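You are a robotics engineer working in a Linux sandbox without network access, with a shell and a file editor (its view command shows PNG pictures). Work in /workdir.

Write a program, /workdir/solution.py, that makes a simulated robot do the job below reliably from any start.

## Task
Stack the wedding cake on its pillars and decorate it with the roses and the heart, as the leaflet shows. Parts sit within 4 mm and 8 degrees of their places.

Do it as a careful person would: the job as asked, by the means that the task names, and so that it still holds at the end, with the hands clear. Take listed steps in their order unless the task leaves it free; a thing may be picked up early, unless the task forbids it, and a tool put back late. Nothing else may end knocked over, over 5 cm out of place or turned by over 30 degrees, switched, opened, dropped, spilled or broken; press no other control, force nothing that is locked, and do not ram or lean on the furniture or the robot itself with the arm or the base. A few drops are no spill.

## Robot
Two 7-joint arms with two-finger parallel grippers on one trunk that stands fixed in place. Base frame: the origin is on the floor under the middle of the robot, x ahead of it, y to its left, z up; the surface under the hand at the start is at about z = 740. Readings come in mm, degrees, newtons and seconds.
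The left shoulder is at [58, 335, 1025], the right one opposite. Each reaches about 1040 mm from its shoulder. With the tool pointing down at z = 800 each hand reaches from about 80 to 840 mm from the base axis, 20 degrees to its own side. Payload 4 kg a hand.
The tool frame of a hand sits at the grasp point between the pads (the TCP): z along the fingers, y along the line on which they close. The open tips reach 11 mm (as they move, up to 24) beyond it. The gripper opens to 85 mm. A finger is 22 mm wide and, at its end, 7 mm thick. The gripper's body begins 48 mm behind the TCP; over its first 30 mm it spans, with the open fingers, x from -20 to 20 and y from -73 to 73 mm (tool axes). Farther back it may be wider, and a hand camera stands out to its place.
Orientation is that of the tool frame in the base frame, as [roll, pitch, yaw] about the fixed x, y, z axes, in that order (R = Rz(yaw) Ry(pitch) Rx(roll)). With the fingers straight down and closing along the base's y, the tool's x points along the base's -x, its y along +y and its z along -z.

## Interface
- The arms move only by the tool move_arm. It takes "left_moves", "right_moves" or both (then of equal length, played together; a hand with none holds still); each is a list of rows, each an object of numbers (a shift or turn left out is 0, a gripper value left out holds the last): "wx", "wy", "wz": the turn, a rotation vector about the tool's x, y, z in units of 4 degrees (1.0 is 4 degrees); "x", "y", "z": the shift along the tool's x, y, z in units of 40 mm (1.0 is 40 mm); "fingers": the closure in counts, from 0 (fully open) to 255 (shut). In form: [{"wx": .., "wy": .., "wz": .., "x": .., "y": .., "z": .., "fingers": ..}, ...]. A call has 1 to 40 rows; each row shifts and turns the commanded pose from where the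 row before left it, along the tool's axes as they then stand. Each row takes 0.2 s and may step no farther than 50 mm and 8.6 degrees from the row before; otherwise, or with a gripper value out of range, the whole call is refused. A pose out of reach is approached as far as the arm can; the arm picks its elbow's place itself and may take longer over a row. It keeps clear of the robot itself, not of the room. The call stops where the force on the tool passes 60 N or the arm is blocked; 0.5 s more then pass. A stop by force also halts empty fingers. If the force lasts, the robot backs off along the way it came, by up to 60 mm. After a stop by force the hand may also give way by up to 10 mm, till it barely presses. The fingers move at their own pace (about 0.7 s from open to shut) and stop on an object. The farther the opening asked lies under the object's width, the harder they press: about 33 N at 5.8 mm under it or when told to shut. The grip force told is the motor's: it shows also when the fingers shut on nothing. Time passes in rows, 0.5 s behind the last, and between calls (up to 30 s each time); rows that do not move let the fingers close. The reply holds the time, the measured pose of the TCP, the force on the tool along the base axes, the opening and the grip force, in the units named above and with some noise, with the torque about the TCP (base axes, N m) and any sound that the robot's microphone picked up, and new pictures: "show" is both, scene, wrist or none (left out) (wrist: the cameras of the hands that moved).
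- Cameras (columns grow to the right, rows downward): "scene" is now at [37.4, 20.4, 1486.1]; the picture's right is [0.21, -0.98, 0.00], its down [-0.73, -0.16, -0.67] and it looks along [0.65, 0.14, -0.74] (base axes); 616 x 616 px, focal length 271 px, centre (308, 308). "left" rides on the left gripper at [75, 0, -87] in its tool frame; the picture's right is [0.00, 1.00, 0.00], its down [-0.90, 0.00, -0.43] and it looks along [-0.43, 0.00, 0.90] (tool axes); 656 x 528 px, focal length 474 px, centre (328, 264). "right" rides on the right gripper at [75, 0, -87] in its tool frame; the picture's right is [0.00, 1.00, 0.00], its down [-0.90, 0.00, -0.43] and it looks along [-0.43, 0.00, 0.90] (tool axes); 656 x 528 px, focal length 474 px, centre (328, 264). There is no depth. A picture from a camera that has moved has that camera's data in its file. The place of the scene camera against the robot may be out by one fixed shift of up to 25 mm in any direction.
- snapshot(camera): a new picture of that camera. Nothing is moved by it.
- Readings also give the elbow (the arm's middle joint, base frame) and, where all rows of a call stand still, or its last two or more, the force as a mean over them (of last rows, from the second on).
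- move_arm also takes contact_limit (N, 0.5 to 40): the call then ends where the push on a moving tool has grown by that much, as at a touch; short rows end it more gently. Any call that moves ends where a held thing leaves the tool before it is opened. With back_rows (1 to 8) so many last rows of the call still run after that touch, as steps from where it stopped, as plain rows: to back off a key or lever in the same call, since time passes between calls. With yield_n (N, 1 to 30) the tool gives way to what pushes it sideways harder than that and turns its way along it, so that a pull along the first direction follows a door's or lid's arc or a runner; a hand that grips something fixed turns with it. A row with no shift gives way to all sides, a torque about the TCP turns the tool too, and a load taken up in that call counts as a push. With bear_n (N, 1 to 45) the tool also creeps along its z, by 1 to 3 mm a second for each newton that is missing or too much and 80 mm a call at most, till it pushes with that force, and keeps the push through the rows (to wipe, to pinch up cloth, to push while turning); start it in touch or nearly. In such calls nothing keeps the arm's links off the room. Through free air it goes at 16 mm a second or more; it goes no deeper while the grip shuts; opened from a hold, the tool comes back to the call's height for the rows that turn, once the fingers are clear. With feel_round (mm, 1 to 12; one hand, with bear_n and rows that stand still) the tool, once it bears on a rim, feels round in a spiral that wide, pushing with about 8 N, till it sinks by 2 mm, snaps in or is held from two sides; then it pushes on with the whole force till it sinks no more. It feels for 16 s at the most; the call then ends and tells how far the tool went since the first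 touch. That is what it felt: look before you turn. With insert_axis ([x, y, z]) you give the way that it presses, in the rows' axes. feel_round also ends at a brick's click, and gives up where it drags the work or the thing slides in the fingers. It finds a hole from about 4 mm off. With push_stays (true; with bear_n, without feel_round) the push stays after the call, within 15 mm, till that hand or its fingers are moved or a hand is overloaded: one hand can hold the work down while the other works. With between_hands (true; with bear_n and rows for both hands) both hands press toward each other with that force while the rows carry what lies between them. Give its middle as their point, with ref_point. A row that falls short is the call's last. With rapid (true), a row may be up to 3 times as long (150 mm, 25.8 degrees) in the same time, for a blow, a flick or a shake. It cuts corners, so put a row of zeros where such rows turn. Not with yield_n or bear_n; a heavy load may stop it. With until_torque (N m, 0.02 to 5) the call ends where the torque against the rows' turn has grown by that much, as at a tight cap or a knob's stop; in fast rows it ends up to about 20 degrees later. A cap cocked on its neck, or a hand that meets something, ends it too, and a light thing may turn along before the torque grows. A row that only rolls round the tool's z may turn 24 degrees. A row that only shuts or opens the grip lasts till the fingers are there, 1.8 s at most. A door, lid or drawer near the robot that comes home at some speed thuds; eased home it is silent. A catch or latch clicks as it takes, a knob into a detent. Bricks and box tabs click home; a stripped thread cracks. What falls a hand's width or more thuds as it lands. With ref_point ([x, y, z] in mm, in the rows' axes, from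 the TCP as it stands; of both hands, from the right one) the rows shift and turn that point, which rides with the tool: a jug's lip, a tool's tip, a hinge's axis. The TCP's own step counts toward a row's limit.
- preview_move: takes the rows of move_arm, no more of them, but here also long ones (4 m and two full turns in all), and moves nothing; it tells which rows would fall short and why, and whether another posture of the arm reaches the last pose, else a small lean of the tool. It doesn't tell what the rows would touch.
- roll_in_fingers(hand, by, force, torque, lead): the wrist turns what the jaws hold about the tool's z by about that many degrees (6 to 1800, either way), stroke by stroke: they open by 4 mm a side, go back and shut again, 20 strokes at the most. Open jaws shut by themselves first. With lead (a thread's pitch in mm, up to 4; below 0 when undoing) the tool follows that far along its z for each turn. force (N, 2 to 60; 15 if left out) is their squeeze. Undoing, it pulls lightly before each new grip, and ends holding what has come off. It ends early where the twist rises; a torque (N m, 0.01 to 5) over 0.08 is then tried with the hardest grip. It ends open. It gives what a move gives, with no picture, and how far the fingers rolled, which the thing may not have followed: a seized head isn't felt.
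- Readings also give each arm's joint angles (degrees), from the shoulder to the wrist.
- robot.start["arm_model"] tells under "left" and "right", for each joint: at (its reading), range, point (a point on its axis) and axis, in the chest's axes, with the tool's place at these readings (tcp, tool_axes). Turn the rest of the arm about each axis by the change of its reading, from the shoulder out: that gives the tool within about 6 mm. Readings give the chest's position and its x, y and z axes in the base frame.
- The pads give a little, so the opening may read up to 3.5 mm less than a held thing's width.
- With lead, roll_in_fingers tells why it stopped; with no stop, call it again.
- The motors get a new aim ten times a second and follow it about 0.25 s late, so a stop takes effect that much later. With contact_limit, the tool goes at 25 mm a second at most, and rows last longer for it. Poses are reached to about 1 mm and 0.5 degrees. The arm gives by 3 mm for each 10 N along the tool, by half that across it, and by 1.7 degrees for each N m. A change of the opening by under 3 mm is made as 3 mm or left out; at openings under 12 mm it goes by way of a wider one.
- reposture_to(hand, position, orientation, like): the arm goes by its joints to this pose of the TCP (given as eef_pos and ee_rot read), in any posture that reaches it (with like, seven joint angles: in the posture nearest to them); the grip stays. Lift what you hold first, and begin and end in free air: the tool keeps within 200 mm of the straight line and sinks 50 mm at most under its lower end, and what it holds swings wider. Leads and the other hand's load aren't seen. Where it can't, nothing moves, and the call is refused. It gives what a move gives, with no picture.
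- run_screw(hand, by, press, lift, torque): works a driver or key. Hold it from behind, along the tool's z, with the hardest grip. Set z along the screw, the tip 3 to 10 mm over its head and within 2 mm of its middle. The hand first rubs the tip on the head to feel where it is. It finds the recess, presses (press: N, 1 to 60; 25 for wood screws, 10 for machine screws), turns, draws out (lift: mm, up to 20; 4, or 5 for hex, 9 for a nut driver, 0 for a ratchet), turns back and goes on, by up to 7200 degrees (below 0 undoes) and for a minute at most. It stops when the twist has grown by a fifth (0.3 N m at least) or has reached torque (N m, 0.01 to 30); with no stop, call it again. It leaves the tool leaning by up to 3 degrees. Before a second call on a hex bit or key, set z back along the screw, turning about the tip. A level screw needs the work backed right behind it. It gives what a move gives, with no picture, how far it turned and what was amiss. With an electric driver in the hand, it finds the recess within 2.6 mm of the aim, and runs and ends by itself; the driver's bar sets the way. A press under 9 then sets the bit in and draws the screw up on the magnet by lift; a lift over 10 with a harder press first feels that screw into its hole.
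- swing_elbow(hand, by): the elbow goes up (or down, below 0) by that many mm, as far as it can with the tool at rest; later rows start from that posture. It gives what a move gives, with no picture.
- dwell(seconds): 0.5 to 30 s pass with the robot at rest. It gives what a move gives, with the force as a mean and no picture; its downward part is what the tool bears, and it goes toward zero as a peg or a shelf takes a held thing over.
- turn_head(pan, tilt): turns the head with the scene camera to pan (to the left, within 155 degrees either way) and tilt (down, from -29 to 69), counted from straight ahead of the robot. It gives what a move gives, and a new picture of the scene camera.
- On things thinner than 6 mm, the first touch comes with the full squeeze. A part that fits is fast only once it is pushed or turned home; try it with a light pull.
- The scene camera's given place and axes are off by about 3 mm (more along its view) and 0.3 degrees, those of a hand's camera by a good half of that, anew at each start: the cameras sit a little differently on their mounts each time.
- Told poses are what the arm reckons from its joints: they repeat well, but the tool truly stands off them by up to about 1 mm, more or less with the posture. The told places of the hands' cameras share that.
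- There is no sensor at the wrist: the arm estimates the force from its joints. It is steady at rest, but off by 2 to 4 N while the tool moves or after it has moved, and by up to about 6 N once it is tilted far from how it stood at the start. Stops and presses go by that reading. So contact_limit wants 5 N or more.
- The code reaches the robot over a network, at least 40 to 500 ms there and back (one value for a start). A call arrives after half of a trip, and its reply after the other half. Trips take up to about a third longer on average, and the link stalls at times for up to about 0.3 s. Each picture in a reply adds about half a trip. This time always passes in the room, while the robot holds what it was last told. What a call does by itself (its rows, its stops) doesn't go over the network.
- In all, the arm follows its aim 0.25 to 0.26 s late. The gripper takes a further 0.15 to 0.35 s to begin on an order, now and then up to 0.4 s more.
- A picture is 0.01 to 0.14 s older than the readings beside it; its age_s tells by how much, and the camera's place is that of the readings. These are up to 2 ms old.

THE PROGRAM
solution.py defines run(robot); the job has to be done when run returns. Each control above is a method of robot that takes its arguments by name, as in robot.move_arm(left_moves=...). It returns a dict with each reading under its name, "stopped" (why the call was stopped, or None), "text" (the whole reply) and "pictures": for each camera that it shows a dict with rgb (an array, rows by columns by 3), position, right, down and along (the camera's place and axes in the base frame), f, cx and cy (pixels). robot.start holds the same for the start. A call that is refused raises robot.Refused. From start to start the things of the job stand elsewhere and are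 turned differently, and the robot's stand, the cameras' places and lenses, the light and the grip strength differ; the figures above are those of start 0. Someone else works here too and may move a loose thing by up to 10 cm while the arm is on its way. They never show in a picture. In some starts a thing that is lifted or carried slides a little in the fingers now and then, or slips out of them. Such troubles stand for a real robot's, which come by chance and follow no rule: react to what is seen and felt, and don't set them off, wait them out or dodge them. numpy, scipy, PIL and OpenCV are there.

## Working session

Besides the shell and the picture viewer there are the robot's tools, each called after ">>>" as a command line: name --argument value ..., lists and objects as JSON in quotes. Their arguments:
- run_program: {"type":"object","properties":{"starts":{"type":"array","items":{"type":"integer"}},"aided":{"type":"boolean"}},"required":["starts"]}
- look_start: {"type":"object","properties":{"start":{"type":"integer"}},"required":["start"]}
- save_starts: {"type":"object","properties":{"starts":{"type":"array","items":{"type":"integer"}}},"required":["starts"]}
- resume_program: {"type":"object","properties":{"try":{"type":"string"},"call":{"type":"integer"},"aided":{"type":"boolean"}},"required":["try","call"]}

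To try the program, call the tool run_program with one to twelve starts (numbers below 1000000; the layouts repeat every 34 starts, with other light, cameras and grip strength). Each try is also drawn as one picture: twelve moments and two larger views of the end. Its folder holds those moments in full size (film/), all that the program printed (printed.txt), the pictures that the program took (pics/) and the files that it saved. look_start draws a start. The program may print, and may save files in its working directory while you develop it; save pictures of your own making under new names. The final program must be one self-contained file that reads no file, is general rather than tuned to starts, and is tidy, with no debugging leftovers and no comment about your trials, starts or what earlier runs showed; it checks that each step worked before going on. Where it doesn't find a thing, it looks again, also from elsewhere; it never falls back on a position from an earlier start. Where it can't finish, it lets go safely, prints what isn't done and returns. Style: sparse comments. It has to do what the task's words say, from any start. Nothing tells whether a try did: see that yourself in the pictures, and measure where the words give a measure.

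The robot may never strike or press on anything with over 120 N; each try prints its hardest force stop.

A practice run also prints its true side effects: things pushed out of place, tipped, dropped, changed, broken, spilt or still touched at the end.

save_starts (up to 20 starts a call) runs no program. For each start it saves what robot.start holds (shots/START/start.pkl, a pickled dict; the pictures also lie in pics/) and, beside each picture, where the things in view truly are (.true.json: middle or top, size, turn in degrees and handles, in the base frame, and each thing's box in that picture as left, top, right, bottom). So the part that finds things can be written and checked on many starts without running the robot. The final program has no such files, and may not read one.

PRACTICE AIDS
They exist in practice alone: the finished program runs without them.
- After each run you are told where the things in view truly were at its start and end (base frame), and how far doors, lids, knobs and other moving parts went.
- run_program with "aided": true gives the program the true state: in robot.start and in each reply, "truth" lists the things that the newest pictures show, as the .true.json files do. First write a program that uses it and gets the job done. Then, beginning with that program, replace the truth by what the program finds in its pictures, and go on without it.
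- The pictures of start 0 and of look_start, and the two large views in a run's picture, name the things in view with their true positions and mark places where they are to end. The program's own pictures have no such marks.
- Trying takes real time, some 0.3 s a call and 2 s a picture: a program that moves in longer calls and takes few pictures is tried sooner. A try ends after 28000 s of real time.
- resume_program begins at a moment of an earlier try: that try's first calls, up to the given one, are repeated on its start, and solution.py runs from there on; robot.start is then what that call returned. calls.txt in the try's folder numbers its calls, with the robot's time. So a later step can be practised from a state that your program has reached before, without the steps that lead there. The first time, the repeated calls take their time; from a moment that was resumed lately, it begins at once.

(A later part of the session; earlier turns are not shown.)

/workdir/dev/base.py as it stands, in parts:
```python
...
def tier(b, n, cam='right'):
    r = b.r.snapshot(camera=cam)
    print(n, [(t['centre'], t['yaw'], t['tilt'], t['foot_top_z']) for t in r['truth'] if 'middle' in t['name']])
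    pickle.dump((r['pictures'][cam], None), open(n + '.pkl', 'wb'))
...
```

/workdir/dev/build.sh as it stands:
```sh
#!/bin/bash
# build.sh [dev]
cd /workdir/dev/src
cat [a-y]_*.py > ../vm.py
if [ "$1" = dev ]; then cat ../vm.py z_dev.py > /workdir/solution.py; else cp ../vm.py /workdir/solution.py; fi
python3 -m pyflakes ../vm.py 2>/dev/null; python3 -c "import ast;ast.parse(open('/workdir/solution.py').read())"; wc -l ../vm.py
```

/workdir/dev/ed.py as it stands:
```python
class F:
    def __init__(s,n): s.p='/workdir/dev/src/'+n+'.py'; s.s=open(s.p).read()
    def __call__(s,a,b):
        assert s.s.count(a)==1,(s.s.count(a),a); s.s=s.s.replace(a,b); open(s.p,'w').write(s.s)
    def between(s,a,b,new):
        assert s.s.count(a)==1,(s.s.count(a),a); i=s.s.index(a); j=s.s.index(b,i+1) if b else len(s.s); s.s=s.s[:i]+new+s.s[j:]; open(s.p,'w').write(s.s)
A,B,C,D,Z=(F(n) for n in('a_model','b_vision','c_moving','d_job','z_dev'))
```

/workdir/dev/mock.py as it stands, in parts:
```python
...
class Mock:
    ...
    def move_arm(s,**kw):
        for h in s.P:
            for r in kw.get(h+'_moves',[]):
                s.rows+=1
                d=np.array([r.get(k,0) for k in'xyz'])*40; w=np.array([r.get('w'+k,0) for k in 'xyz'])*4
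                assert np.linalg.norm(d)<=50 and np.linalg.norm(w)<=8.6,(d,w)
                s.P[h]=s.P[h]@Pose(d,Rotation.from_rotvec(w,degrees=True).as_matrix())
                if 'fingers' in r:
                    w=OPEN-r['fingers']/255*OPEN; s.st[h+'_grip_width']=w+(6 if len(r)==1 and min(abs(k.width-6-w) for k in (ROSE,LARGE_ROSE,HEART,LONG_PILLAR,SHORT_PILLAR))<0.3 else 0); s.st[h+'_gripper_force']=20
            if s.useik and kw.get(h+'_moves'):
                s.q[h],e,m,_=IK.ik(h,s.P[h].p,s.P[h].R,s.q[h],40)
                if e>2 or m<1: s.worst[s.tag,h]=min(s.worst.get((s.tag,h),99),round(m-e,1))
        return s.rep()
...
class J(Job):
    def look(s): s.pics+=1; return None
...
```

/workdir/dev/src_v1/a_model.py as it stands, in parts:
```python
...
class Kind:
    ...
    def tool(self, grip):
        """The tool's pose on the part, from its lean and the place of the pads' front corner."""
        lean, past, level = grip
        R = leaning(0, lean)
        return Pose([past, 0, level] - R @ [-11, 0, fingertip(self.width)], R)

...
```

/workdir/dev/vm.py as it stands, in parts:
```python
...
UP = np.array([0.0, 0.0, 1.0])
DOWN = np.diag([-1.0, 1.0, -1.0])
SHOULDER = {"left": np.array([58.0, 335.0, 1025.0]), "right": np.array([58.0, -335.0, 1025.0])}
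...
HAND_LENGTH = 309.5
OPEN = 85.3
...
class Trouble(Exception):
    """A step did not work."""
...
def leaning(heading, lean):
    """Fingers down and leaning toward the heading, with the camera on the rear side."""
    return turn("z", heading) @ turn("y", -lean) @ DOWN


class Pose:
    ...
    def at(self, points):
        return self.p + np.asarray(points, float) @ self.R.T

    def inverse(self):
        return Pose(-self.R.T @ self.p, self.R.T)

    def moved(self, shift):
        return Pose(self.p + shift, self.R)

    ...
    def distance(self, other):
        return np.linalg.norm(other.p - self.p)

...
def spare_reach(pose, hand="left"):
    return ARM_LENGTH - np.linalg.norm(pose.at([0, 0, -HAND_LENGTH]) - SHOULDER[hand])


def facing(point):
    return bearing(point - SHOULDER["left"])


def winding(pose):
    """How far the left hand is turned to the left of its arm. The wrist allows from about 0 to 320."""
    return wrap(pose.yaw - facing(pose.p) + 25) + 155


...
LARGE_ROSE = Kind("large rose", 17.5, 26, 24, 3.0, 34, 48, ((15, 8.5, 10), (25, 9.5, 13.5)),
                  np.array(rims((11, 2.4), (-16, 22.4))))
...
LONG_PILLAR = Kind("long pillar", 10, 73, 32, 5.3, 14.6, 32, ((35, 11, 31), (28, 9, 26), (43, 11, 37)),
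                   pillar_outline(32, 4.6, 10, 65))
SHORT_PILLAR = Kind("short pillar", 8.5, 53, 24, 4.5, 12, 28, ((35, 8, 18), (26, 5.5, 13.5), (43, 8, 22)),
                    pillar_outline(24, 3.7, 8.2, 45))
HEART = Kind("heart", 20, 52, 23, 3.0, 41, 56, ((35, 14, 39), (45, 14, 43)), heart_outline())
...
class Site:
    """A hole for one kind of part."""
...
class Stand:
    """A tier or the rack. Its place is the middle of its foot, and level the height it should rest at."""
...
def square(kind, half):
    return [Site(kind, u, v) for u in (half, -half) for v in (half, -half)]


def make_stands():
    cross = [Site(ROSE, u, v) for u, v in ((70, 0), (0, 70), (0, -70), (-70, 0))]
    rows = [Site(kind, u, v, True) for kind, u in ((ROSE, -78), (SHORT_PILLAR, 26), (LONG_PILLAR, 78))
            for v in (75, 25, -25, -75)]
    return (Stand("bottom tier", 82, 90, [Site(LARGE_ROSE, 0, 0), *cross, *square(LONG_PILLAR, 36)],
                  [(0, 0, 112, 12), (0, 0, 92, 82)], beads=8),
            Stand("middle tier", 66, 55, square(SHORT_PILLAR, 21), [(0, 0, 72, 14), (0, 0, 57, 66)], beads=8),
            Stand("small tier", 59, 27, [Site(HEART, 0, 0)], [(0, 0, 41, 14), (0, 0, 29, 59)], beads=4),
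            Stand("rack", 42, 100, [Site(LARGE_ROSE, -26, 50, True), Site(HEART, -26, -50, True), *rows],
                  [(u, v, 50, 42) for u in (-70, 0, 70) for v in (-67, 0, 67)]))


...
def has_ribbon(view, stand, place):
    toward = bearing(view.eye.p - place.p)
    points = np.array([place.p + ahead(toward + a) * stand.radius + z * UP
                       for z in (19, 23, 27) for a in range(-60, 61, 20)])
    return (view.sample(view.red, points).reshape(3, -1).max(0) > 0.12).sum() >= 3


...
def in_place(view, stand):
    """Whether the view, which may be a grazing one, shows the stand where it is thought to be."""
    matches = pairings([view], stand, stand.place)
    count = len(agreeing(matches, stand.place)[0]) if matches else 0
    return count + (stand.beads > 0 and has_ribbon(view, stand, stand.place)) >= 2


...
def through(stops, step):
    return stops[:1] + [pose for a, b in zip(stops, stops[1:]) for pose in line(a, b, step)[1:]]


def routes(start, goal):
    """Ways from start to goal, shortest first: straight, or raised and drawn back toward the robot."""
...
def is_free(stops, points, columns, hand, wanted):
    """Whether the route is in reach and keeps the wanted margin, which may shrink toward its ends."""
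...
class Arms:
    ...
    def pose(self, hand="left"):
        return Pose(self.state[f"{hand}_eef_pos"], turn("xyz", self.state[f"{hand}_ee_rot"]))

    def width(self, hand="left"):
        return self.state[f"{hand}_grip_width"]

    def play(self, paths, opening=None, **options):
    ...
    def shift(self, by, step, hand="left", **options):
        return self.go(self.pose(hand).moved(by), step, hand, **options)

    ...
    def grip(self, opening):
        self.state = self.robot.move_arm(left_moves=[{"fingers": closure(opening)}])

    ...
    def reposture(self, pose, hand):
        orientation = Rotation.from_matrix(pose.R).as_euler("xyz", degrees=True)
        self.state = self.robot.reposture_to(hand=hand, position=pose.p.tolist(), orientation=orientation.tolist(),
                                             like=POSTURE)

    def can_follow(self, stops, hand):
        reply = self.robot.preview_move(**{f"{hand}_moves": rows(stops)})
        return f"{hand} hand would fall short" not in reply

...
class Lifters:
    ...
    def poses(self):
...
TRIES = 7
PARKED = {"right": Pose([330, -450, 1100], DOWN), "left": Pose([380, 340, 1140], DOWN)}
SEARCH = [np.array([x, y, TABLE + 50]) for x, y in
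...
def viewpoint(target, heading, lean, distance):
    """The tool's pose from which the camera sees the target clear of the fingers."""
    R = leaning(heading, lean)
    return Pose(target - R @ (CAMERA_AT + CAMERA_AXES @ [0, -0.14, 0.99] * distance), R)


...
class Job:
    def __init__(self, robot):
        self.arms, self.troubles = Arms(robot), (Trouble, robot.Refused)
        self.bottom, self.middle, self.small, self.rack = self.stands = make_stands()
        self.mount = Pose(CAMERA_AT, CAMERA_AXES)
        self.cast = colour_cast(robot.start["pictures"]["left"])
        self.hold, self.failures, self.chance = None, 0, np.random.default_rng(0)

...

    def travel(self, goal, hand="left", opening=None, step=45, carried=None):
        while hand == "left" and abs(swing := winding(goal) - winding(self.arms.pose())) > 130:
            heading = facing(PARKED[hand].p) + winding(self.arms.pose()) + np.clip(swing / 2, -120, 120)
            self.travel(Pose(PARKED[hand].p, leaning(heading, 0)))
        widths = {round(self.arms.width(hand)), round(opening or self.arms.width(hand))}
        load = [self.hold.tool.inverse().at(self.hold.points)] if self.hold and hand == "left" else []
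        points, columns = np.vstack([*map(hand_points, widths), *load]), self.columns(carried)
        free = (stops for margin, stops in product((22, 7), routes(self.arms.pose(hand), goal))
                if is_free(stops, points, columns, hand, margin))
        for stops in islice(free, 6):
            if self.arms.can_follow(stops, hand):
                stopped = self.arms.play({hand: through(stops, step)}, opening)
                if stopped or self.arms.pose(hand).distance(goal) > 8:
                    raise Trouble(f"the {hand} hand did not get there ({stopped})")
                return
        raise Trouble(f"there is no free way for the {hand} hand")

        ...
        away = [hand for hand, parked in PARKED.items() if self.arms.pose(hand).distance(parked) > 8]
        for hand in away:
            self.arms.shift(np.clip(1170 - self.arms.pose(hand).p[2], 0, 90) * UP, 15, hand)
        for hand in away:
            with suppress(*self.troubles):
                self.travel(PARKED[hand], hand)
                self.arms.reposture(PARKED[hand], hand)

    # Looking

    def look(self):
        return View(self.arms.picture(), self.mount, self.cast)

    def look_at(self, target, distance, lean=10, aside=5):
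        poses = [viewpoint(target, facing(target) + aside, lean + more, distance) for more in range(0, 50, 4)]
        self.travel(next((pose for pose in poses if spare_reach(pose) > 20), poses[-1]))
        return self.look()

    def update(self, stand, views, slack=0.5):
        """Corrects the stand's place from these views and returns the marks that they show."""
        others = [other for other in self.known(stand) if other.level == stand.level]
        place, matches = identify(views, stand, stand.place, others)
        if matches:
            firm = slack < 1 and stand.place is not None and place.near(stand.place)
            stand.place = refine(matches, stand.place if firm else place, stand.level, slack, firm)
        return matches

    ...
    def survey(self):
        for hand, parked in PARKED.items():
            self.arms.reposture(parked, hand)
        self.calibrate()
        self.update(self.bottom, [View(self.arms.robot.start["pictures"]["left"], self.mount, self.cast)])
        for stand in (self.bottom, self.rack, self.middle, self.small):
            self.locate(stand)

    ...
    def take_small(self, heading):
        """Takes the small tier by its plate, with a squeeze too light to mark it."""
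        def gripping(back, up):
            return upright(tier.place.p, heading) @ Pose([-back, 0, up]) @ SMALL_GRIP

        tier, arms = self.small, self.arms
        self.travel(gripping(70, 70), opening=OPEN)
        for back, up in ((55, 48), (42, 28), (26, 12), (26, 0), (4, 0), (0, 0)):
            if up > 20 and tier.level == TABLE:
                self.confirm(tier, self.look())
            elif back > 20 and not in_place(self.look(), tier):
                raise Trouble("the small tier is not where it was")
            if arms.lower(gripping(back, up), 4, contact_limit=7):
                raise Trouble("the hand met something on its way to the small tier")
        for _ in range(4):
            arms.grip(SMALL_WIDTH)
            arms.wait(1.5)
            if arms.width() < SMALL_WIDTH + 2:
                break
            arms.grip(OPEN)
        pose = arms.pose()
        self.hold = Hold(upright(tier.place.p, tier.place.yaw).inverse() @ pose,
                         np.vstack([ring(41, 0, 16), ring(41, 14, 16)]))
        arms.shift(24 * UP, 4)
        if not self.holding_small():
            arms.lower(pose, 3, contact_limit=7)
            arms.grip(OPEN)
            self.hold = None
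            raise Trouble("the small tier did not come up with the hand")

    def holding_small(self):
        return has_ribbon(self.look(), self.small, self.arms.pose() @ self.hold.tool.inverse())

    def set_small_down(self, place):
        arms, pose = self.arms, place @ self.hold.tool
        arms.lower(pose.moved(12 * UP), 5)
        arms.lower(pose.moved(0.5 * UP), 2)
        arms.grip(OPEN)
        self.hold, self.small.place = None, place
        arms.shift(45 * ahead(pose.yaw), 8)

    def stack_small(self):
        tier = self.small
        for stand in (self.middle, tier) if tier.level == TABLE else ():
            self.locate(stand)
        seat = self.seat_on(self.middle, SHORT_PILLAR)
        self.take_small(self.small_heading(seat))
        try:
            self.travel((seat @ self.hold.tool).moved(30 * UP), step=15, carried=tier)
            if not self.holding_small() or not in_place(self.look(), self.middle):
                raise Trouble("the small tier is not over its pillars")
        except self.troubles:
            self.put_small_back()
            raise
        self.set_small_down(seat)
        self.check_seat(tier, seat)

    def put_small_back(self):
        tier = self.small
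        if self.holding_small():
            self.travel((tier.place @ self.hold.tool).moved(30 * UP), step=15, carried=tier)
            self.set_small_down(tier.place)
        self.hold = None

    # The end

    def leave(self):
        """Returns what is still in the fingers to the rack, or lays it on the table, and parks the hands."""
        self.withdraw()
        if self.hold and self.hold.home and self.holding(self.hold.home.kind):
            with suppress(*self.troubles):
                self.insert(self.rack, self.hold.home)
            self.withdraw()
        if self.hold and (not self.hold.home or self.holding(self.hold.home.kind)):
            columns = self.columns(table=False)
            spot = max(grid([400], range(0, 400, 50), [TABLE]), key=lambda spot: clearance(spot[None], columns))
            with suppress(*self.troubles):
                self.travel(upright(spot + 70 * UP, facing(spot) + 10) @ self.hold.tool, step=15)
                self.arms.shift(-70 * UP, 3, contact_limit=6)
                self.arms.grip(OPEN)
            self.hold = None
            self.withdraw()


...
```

```bash
cd /workdir/dev; python3 - <<'E'
from ed import *
A('''def facing(point):''','''def cramped(pose):
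    """Whether the left upper arm would stand near upright, where the arm tends to slip into an awkward posture."""
    return np.linalg.norm(pose.at([0, 0, -HAND_LENGTH]) - SHOULDER["left"] - 420 * UP) < 365


def facing(point):''')
D('Pose([380, 340, 1140], DOWN)','Pose([450, 480, 1130], DOWN)')
D.between("    def travel(self","    # Looking",'''    def follow(self, goal, hand, opening=None, step=45, carried=None):
        """Goes by the shortest free route that the arm can follow, and says whether there was one."""
        widths = {round(self.arms.width(hand)), round(opening or self.arms.width(hand))}
        load = [self.hold.tool.inverse().at(self.hold.points)] if self.hold and hand == "left" else []
        points, columns = np.vstack([*map(hand_points, widths), *load]), self.columns(carried)
        free = (stops for margin, stops in product((22, 7), routes(self.arms.pose(hand), goal))
                if is_free(stops, points, columns, hand, margin))
        for stops in islice(free, 6):
            if self.arms.can_follow(stops, hand):
                stopped = self.arms.play({hand: through(stops, step)}, opening)
                if stopped or self.arms.pose(hand).distance(goal) > 8:
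                    raise Trouble(f"the {hand} hand did not get there ({stopped})")
                return True
        return False

    def travel(self, goal, hand="left", opening=None):
        """Goes to the goal, if need be by way of the parking place, to turn the wrist or change the posture."""
        for _ in range(4):
            swing = winding(goal) - winding(self.arms.pose()) if hand == "left" else 0
            if abs(swing) < 130 and self.follow(goal, hand, opening):
                return
            stop = PARKED[hand]
            if hand == "left":
                stop = Pose(stop.p, leaning(facing(stop.p) + winding(goal) - swing + np.clip(swing / 2, -120, 120), 0))
            if not self.follow(stop, hand) and self.arms.pose(hand).p[2] < 1160:
                break
            self.arms.reposture(stop, hand)
        raise Trouble(f"there is no free way for the {hand} hand")

    def withdraw(self):
        """Raises the hands off the work and parks them."""
        away = [hand for hand, parked in PARKED.items() if self.arms.pose(hand).distance(parked) > 8]
        for hand in away:
            self.arms.shift(np.clip(1170 - self.arms.pose(hand).p[2], 0, 90) * UP, 15, hand)
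        for hand in away:
            with suppress(*self.troubles):
                self.travel(PARKED[hand], hand)
                self.arms.reposture(PARKED[hand], hand)

''')
D('''        poses = [viewpoint(target, facing(target) + aside, lean + more, distance) for more in range(0, 50, 4)]
        self.travel(next((pose for pose in poses if spare_reach(pose) > 20), poses[-1]))
''','''        poses = [viewpoint(target, facing(target) + aside + turned, lean + more, distance)
                 for turned, more in product(range(0, 100, 20), range(0, 50, 4))]
        self.travel(max(poses, key=lambda pose: (min(spare_reach(pose), 20), not cramped(pose))))
''')
D("if other.level == stand.level]","if other.level == stand.level and other.radius > stand.radius]")
D("self.bottom, self.middle, self.small, self.rack = self.stands","self.rack, self.bottom, self.middle, self.small = self.stands")
A.between("    return (Stand(\"bottom tier\"",None,'''    return (Stand("rack", 42, 100, [Site(LARGE_ROSE, -26, 50, True), Site(HEART, -26, -50, True), *rows],
                  [(u, v, 50, 42) for u in (-70, 0, 70) for v in (-67, 0, 67)]),
            Stand("bottom tier", 82, 90, [Site(LARGE_ROSE, 0, 0), *cross, *square(LONG_PILLAR, 36)],
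                  [(0, 0, 112, 12), (0, 0, 92, 82)], beads=8),
            Stand("middle tier", 66, 55, square(SHORT_PILLAR, 21), [(0, 0, 72, 14), (0, 0, 57, 66)], beads=8),
            Stand("small tier", 59, 27, [Site(HEART, 0, 0)], [(0, 0, 41, 14), (0, 0, 29, 59)], beads=4))


''')
D("for stand in (self.bottom, self.rack, self.middle, self.small):","for stand in self.stands:")
D('''            self.travel((seat @ self.hold.tool).moved(30 * UP), step=15, carried=tier)
            if not self.holding_small() or not in_place(self.look(), self.middle):
''','''            if not (self.carry_small(seat) and in_place(self.look(), self.middle)):
''')
D('''        except self.troubles:
            self.put_small_back()
            raise
''','''        except self.troubles:
            if self.holding_small() and self.carry_small(tier.place):
                self.set_small_down(tier.place)
            raise
''')
D.between("    def put_small_back","    # The end","")
D('''    def holding_small(self):
        return has_ribbon(self.look(), self.small, self.arms.pose() @ self.hold.tool.inverse())
''','''    def holding_small(self):
        if self.hold and not has_ribbon(self.look(), self.small, self.arms.pose() @ self.hold.tool.inverse()):
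            self.hold = None
        return self.hold is not None

    def carry_small(self, place):
        above = (place @ self.hold.tool).moved(30 * UP)
        return self.follow(above, "left", step=15, carried=self.small) and self.holding_small()
''')
D('''            arms.grip(OPEN)
            self.hold = None
            raise Trouble("the small tier did not come''','''            arms.grip(OPEN)
            raise Trouble("the small tier did not come''')
D("@ self.hold.tool, step=15)","@ self.hold.tool)")
E
./build.sh dev; (python3 mock.py ik 0 1 2 3 4 5 6 7 8 9 > /tmp/a.txt 2>&1 & python3 mock.py ik 10 11 12 13 14 15 16 17 18 19 > /tmp/b.txt 2>&1; wait); cat /tmp/a.txt /tmp/b.txt | grep -c " ok "; cat /tmp/a.txt /tmp/b.txt | grep  "FAIL\|{\|NOT\|Err" | sed 's/calls.*|/|/' | cut -c1-200
```

```text
1211 ../vm.py
20
0 ok | push [586. 409.]->[448. 350.]; carry b90 sw0 z887 {('the middle tier', 'left'): np.float64(-139.3)}
1 ok | push [572. 417.]->[411. 383.]; carry b95 sw-9 z887 {('the middle tier', 'left'): np.float64(-131.4)}
2 ok | push [579. 436.]->[396. 369.]; carry b70 sw23 z887 {('the middle tier', 'left'): np.float64(-138.9)}
3 ok | push [516. 426.]->[371. 389.]; carry b105 sw-20 z887 {('the middle tier', 'left'): np.float64(-96.2), ('the short pillars', 'left'): np.float64(0.5)}
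4 ok | push [525. 434.]->[451. 360.]; carry b85 sw7 z887 {('the middle tier', 'left'): np.float64(-139.3)}
5 ok | push [541. 410.]->[431. 362.]; carry b85 sw8 z887 {('the middle tier', 'left'): np.float64(-141.9)}
6 ok | push [516. 438.]->[404. 394.]; carry b70 sw24 z887 {('the middle tier', 'left'): np.float64(-70.0)}
7 ok | push [568. 445.]->[440. 341.]; carry b75 sw22 z887 {('the middle tier', 'left'): np.float64(-131.0)}
8 ok | push [488. 408.]->[371. 382.]; carry b100 sw-20 z887 {('the middle tier', 'left'): np.float64(-100.2)}
9 ok | push [589. 445.]->[428. 364.]; carry b90 sw7 z887 {('the middle tier', 'left'): np.float64(-146.9), ('the heart', 'left'): np.float64(-1.0)}
10 ok | push [576. 422.]->[415. 386.]; carry b80 sw13 z887 {('the middle tier', 'left'): np.float64(-153.0), ('the heart', 'left'): np.float64(-13.8)}
11 ok | push [541. 444.]->[382. 399.]; carry b85 sw17 z887 {('the middle tier', 'left'): np.float64(-138.8), ('the heart', 'left'): np.float64(-8.9)}
12 ok | push [521. 420.]->[431. 365.]; carry b80 sw15 z887 {('the middle tier', 'left'): np.float64(-139.0)}
13 ok | push [540. 441.]->[372. 375.]; carry b100 sw-18 z887 {('the middle tier', 'left'): np.float64(-120.4), ('the short pillars', 'left'): np.float64(-3.2), ('the heart', 'left'): np.float64(-2.1)}
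14 ok | push [585. 425.]->[449. 362.]; carry b100 sw-17 z887 {('the middle tier', 'left'): np.float64(-137.9)}
15 ok | push [526. 445.]->[452. 350.]; carry b90 sw2 z887 {('the middle tier', 'left'): np.float64(-132.3)}
16 ok | push [580. 445.]->[377. 391.]; carry b80 sw8 z887 {('the middle tier', 'left'): np.float64(-138.8), ('the heart', 'left'): np.float64(-1.0)}
17 ok | push [544. 418.]->[435. 368.]; carry b70 sw25 z887 {('the middle tier', 'left'): np.float64(-146.7)}
18 ok | push [489. 416.]->[387. 391.]; carry b80 sw19 z887 {('the middle tier', 'left'): np.float64(-138.8)}
19 ok | push [564. 434.]->[437. 354.]; carry b90 sw2 z887 {('the middle tier', 'left'): np.float64(-146.0)}
```

>>> run_program --starts '[12,18,39,40]' --aided true

```text
start 12: the program ran to its end; ended at 470 s after 570 calls; force stops 0; side effects: none; picture: runs/024_start12/film.png
truly, at the start (base frame, mm): bottom cake tier middle [653.0, 181.0, 781.0], turned -85.0 degrees; middle cake tier middle [521.0, 420.0, 773.0], turned -100.0 degrees; small cake tier middle [693.0, 363.0, 769.0], turned -96.0 degrees; long pillar middle [659.0, -59.0, 802.0], turned -114.0 degrees; short pillar middle [612.0, -38.0, 796.0], turned -114.0 degrees; sugar rose middle [517.0, 4.0, 781.0], turned -114.0 degrees; long pillar middle [639.0, -105.0, 802.0], turned -114.0 degrees; short pillar middle [591.0, -84.0, 796.0], turned -114.0 degrees; sugar rose middle [496.0, -41.0, 781.0], turned -114.0 degrees; long pillar middle [619.0, -151.0, 802.0], turned -114.0 degrees; short pillar middle [571.0, -129.0, 796.0], turned -114.0 degrees; sugar rose middle [476.0, -87.0, 781.0], turned -114.0 degrees; long pillar middle [598.0, -196.0, 802.0], turned -114.0 degrees; short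 pillar middle [551.0, -175.0, 796.0], turned -114.0 degrees; sugar rose middle [456.0, -133.0, 781.0], turned -114.0 degrees; large sugar rose middle [554.0, -40.0, 783.0], turned -114.0 degrees
truly, at the end (base frame, mm): bottom cake tier middle [653.0, 181.0, 781.0], turned -85.0 degrees; middle cake tier middle [430.0, 366.0, 773.0], turned -102.0 degrees; small cake tier middle [693.0, 363.0, 769.0], turned -96.0 degrees; long pillar middle [691.0, 147.0, 843.0], turned -89.0 degrees; short pillar middle [612.0, -38.0, 796.0], turned -114.0 degrees; sugar rose middle [583.0, 175.0, 821.0], turned -95.0 degrees; long pillar middle [686.0, 219.0, 843.0], turned -67.0 degrees; short pillar middle [591.0, -84.0, 796.0], turned -114.0 degrees; sugar rose middle [647.0, 250.0, 821.0], turned -125.0 degrees; long pillar middle [619.0, 141.0, 843.0], turned -80.0 degrees; short pillar middle [571.0, -129.0, 796.0], turned -114.0 degrees; sugar rose middle [658.0, 111.0, 821.0], turned -146.0 degrees; long pillar middle [613.0, 213.0, 843.0], turned -102.0 degrees; short pillar middle [551.0, -175.0, 796.0], turned -114.0 degrees; sugar rose middle [722.0, 186.0, 821.0], turned -133.0 degrees; large sugar rose middle [653.0, 181.0, 823.0], turned -90.0 degrees
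Trying again: there is no free way for the left hand.
Trying again: there is no free way for the left hand.
Trying again: there is no free way for the left hand.
Trying again: there is no free way for the left hand.
Trying again: there is no free way for the left hand.
Trying again: there is no free way for the left hand.
Stopped: there is no free way for the left hand. Not done: the middle tier, the short pillars, the small tier, the heart.
push_middle

start 18: the program ran to its end; ended at 475 s after 576 calls; force stops 0; side effects: none; picture: runs/024_start18/film.png
truly, at the start (base frame, mm): bottom cake tier middle [609.0, 189.0, 781.0], turned -82.0 degrees; middle cake tier middle [489.0, 416.0, 773.0], turned -101.0 degrees; small cake tier middle [667.0, 444.0, 769.0], turned -61.0 degrees; long pillar middle [607.0, -38.0, 802.0], turned -106.0 degrees; short pillar middle [557.0, -24.0, 796.0], turned -106.0 degrees; sugar rose middle [457.0, 5.0, 781.0], turned -106.0 degrees; long pillar middle [593.0, -86.0, 802.0], turned -106.0 degrees; short pillar middle [543.0, -72.0, 796.0], turned -106.0 degrees; sugar rose middle [443.0, -43.0, 781.0], turned -106.0 degrees; long pillar middle [579.0, -134.0, 802.0], turned -106.0 degrees; short pillar middle [529.0, -120.0, 796.0], turned -106.0 degrees; sugar rose middle [429.0, -91.0, 781.0], turned -106.0 degrees; long pillar middle [565.0, -182.0, 802.0], turned -106.0 degrees; short pillar middle [515.0, -168.0, 796.0], turned -106.0 degrees; sugar rose middle [415.0, -139.0, 781.0], turned -106.0 degrees; large sugar rose middle [500.0, -33.0, 783.0], turned -106.0 degrees
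truly, at the end (base frame, mm): bottom cake tier middle [609.0, 189.0, 781.0], turned -82.0 degrees; middle cake tier middle [387.0, 391.0, 773.0], turned -104.0 degrees; small cake tier middle [667.0, 444.0, 769.0], turned -61.0 degrees; long pillar middle [650.0, 158.0, 843.0], turned -88.0 degrees; short pillar middle [557.0, -24.0, 796.0], turned -106.0 degrees; sugar rose middle [540.0, 180.0, 821.0], turned -84.0 degrees; long pillar middle [579.0, 148.0, 843.0], turned -85.0 degrees; short pillar middle [543.0, -72.0, 796.0], turned -106.0 degrees; sugar rose middle [599.0, 259.0, 821.0], turned -124.0 degrees; long pillar middle [568.0, 220.0, 843.0], turned -89.0 degrees; short pillar middle [529.0, -120.0, 796.0], turned -106.0 degrees; sugar rose middle [619.0, 120.0, 821.0], turned -139.0 degrees; long pillar middle [639.0, 230.0, 843.0], turned -87.0 degrees; short pillar middle [515.0, -168.0, 796.0], turned -106.0 degrees; sugar rose middle [678.0, 199.0, 821.0], turned -126.0 degrees; large sugar rose middle [609.0, 189.0, 823.0], turned -81.0 degrees
Trying again: there is no free way for the left hand.
Trying again: there is no free way for the left hand.
Trying again: there is no free way for the left hand.
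Trying again: there is no free way for the left hand.
Trying again: there is no free way for the left hand.
Trying again: there is no free way for the left hand.
Stopped: there is no free way for the left hand. Not done: the middle tier, the short pillars, the small tier, the heart.
push_middle

start 39: the program ran to its end; ended at 564 s after 570 calls; force stops 0; side effects: none; picture: runs/024_start39/film.png
truly, at the start (base frame, mm): bottom cake tier middle [654.0, 169.0, 781.0], turned -89.0 degrees; middle cake tier middle [541.0, 410.0, 773.0], turned -97.0 degrees; small cake tier middle [714.0, 353.0, 769.0], turned -90.0 degrees; long pillar middle [663.0, -20.0, 802.0], turned -93.0 degrees; short pillar middle [611.0, -18.0, 796.0], turned -93.0 degrees; sugar rose middle [508.0, -13.0, 781.0], turned -93.0 degrees; long pillar middle [661.0, -70.0, 802.0], turned -93.0 degrees; short pillar middle [609.0, -68.0, 796.0], turned -93.0 degrees; sugar rose middle [505.0, -63.0, 781.0], turned -93.0 degrees; long pillar middle [659.0, -120.0, 802.0], turned -93.0 degrees; short pillar middle [607.0, -118.0, 796.0], turned -93.0 degrees; sugar rose middle [503.0, -113.0, 781.0], turned -93.0 degrees; long pillar middle [656.0, -170.0, 802.0], turned -93.0 degrees; short pillar middle [604.0, -168.0, 796.0], turned -93.0 degrees; sugar rose middle [501.0, -163.0, 781.0], turned -93.0 degrees; large sugar rose middle [558.0, -41.0, 783.0], turned -93.0 degrees
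truly, at the end (base frame, mm): bottom cake tier middle [654.0, 169.0, 781.0], turned -89.0 degrees; middle cake tier middle [433.0, 361.0, 773.0], turned -97.0 degrees; small cake tier middle [714.0, 353.0, 769.0], turned -90.0 degrees; long pillar middle [690.0, 133.0, 843.0], turned -89.0 degrees; short pillar middle [611.0, -18.0, 796.0], turned -93.0 degrees; sugar rose middle [724.0, 170.0, 821.0], turned -62.0 degrees; long pillar middle [690.0, 206.0, 843.0], turned -75.0 degrees; short pillar middle [609.0, -68.0, 796.0], turned -93.0 degrees; sugar rose middle [655.0, 99.0, 821.0], turned -65.0 degrees; long pillar middle [618.0, 132.0, 843.0], turned -89.0 degrees; short pillar middle [607.0, -118.0, 796.0], turned -93.0 degrees; sugar rose middle [654.0, 239.0, 821.0], turned -56.0 degrees; long pillar middle [617.0, 204.0, 843.0], turned -82.0 degrees; short pillar middle [604.0, -168.0, 796.0], turned -93.0 degrees; sugar rose middle [583.0, 169.0, 821.0], turned -61.0 degrees; large sugar rose middle [653.0, 169.0, 823.0], turned -79.0 degrees
Trying again: there is no free way for the left hand.
Trying again: there is no free way for the left hand.
Trying again: there is no free way for the left hand.
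Trying again: there is no free way for the left hand.
Trying again: there is no free way for the left hand.
Trying again: there is no free way for the left hand.
Stopped: there is no free way for the left hand. Not done: the middle tier, the short pillars, the small tier, the heart.
push_middle

start 40: the program ran to its end; ended at 576 s after 573 calls; force stops 0; side effects: none; picture: runs/024_start40/film.png
truly, at the start (base frame, mm): bottom cake tier middle [650.0, 202.0, 781.0], turned -87.0 degrees; middle cake tier middle [516.0, 438.0, 773.0], turned -111.0 degrees; small cake tier middle [696.0, 444.0, 769.0], turned -110.0 degrees; long pillar middle [638.0, -40.0, 802.0], turned -99.0 degrees; short pillar middle [587.0, -32.0, 796.0], turned -99.0 degrees; sugar rose middle [484.0, -16.0, 781.0], turned -99.0 degrees; long pillar middle [630.0, -90.0, 802.0], turned -99.0 degrees; short pillar middle [579.0, -82.0, 796.0], turned -99.0 degrees; sugar rose middle [476.0, -65.0, 781.0], turned -99.0 degrees; long pillar middle [623.0, -139.0, 802.0], turned -99.0 degrees; short pillar middle [571.0, -131.0, 796.0], turned -99.0 degrees; sugar rose middle [469.0, -115.0, 781.0], turned -99.0 degrees; long pillar middle [615.0, -189.0, 802.0], turned -99.0 degrees; short pillar middle [564.0, -180.0, 796.0], turned -99.0 degrees; sugar rose middle [461.0, -164.0, 781.0], turned -99.0 degrees; large sugar rose middle [532.0, -49.0, 783.0], turned -99.0 degrees
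truly, at the end (base frame, mm): bottom cake tier middle [650.0, 202.0, 781.0], turned -87.0 degrees; middle cake tier middle [406.0, 393.0, 773.0], turned -112.0 degrees; small cake tier middle [696.0, 444.0, 769.0], turned -110.0 degrees; long pillar middle [688.0, 168.0, 843.0], turned -83.0 degrees; short pillar middle [587.0, -32.0, 796.0], turned -99.0 degrees; sugar rose middle [720.0, 206.0, 821.0], turned -65.0 degrees; long pillar middle [685.0, 240.0, 843.0], turned -68.0 degrees; short pillar middle [579.0, -82.0, 796.0], turned -99.0 degrees; sugar rose middle [654.0, 132.0, 821.0], turned -67.0 degrees; long pillar middle [616.0, 164.0, 843.0], turned -93.0 degrees; short pillar middle [571.0, -131.0, 796.0], turned -99.0 degrees; sugar rose middle [645.0, 272.0, 821.0], turned -51.0 degrees; long pillar middle [611.0, 235.0, 843.0], turned -77.0 degrees; short pillar middle [564.0, -180.0, 796.0], turned -99.0 degrees; sugar rose middle [580.0, 197.0, 821.0], turned -62.0 degrees; large sugar rose middle [649.0, 202.0, 823.0], turned -79.0 degrees
Trying again: there is no free way for the left hand.
Trying again: there is no free way for the left hand.
Trying again: there is no free way for the left hand.
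Trying again: there is no free way for the left hand.
Trying again: there is no free way for the left hand.
Trying again: there is no free way for the left hand.
Stopped: there is no free way for the left hand. Not done: the middle tier, the short pillars, the small tier, the heart.
push_middle
```

```bash
cd /workdir/dev; python3 - <<'E'
from ed import *
A.between('def cramped(pose):','def facing','''def cramped(pose):
    """Whether the left arm would be folded up or have its upper arm upright, where it slips into awkward postures."""
    wrist = pose.at([0, 0, -HAND_LENGTH]) - SHOULDER["left"]
    return np.linalg.norm(wrist) < 330 or np.linalg.norm(wrist - 420 * UP) < 365


''')
E
./build.sh dev; sed -i 's/round(m-e,1))$/round(m-e,1)); s.worst.setdefault("q",s.q[h].round())/' mock.py; (python3 mock.py ik 0 1 2 3 4 5 6 7 8 9 > /tmp/a.txt 2>&1 & python3 mock.py ik 10 11 12 13 14 15 16 17 18 19 > /tmp/b.txt 2>&1; wait); cat /tmp/a.txt /tmp/b.txt | grep -c " ok "; cat /tmp/a.txt /tmp/b.txt | grep  "FAIL\|{\|NOT\|Err" | sed 's/calls.*|.*z887/|/; s/np.float64//g' | cut -c1-200
```

```text
1212 ../vm.py
20
0 ok | {('the middle tier', 'left'): (-15.4), 'q': array([-48.,  18., -40.,  73.,  12.,  92., 190.])}
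1 ok | {('the middle tier', 'left'): (-15.3), 'q': array([-48.,  18., -40.,  73.,  12.,  92., 190.])}
2 ok | {('the middle tier', 'left'): (-15.4), 'q': array([-48.,  18., -40.,  73.,  12.,  92., 190.])}
3 ok | {('the middle tier', 'left'): (-15.3), 'q': array([-48.,  18., -40.,  73.,  12.,  92., 190.]), ('the short pillars', 'left'): (0.5)}
4 ok | {('the middle tier', 'left'): (-15.4), 'q': array([-48.,  18., -40.,  73.,  12.,  92., 190.])}
5 ok | {('the middle tier', 'left'): (-15.4), 'q': array([-48.,  18., -40.,  73.,  12.,  92., 190.])}
6 ok | {('the middle tier', 'left'): (-15.4), 'q': array([-48.,  18., -40.,  73.,  12.,  92., 190.])}
7 ok | {('the middle tier', 'left'): (-15.4), 'q': array([-48.,  18., -40.,  74.,  11.,  92., 190.])}
8 ok | {('the middle tier', 'left'): (-15.2), 'q': array([-49.,  18., -40.,  73.,  12.,  92., 190.])}
9 ok | {('the middle tier', 'left'): (-15.4), 'q': array([-48.,  18., -40.,  74.,  11.,  92., 190.]), ('the heart', 'left'): (-1.0)}
10 ok | {('the middle tier', 'left'): (-15.4), 'q': array([-48.,  18., -40.,  73.,  12.,  92., 190.]), ('the heart', 'left'): (-13.8)}
11 ok | {('the middle tier', 'left'): (-15.5), 'q': array([-48.,  18., -40.,  74.,  11.,  92., 190.]), ('the heart', 'left'): (-8.9)}
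12 ok | {('the middle tier', 'left'): (-15.4), 'q': array([-48.,  18., -40.,  74.,  12.,  92., 190.])}
13 ok | {('the middle tier', 'left'): (-15.2), 'q': array([-49.,  18., -40.,  73.,  12.,  92., 190.]), ('the short pillars', 'left'): (-3.2), ('the heart', 'left'): (-2.1)}
14 ok | {('the middle tier', 'left'): (-15.3), 'q': array([-49.,  18., -40.,  73.,  12.,  92., 190.])}
15 ok | {('the middle tier', 'left'): (-15.4), 'q': array([-48.,  18., -40.,  73.,  12.,  92., 190.])}
16 ok | {('the middle tier', 'left'): (-15.3), 'q': array([-48.,  18., -40.,  73.,  12.,  92., 190.]), ('the heart', 'left'): (-1.0)}
17 ok | {('the middle tier', 'left'): (-15.4), 'q': array([-48.,  18., -40.,  74.,  12.,  92., 190.])}
18 ok | {('the middle tier', 'left'): (-15.5), 'q': array([-48.,  18., -40.,  74.,  11.,  92., 190.])}
19 ok | {('the middle tier', 'left'): (-15.4), 'q': array([-48.,  18., -40.,  73.,  12.,  92., 190.])}
```

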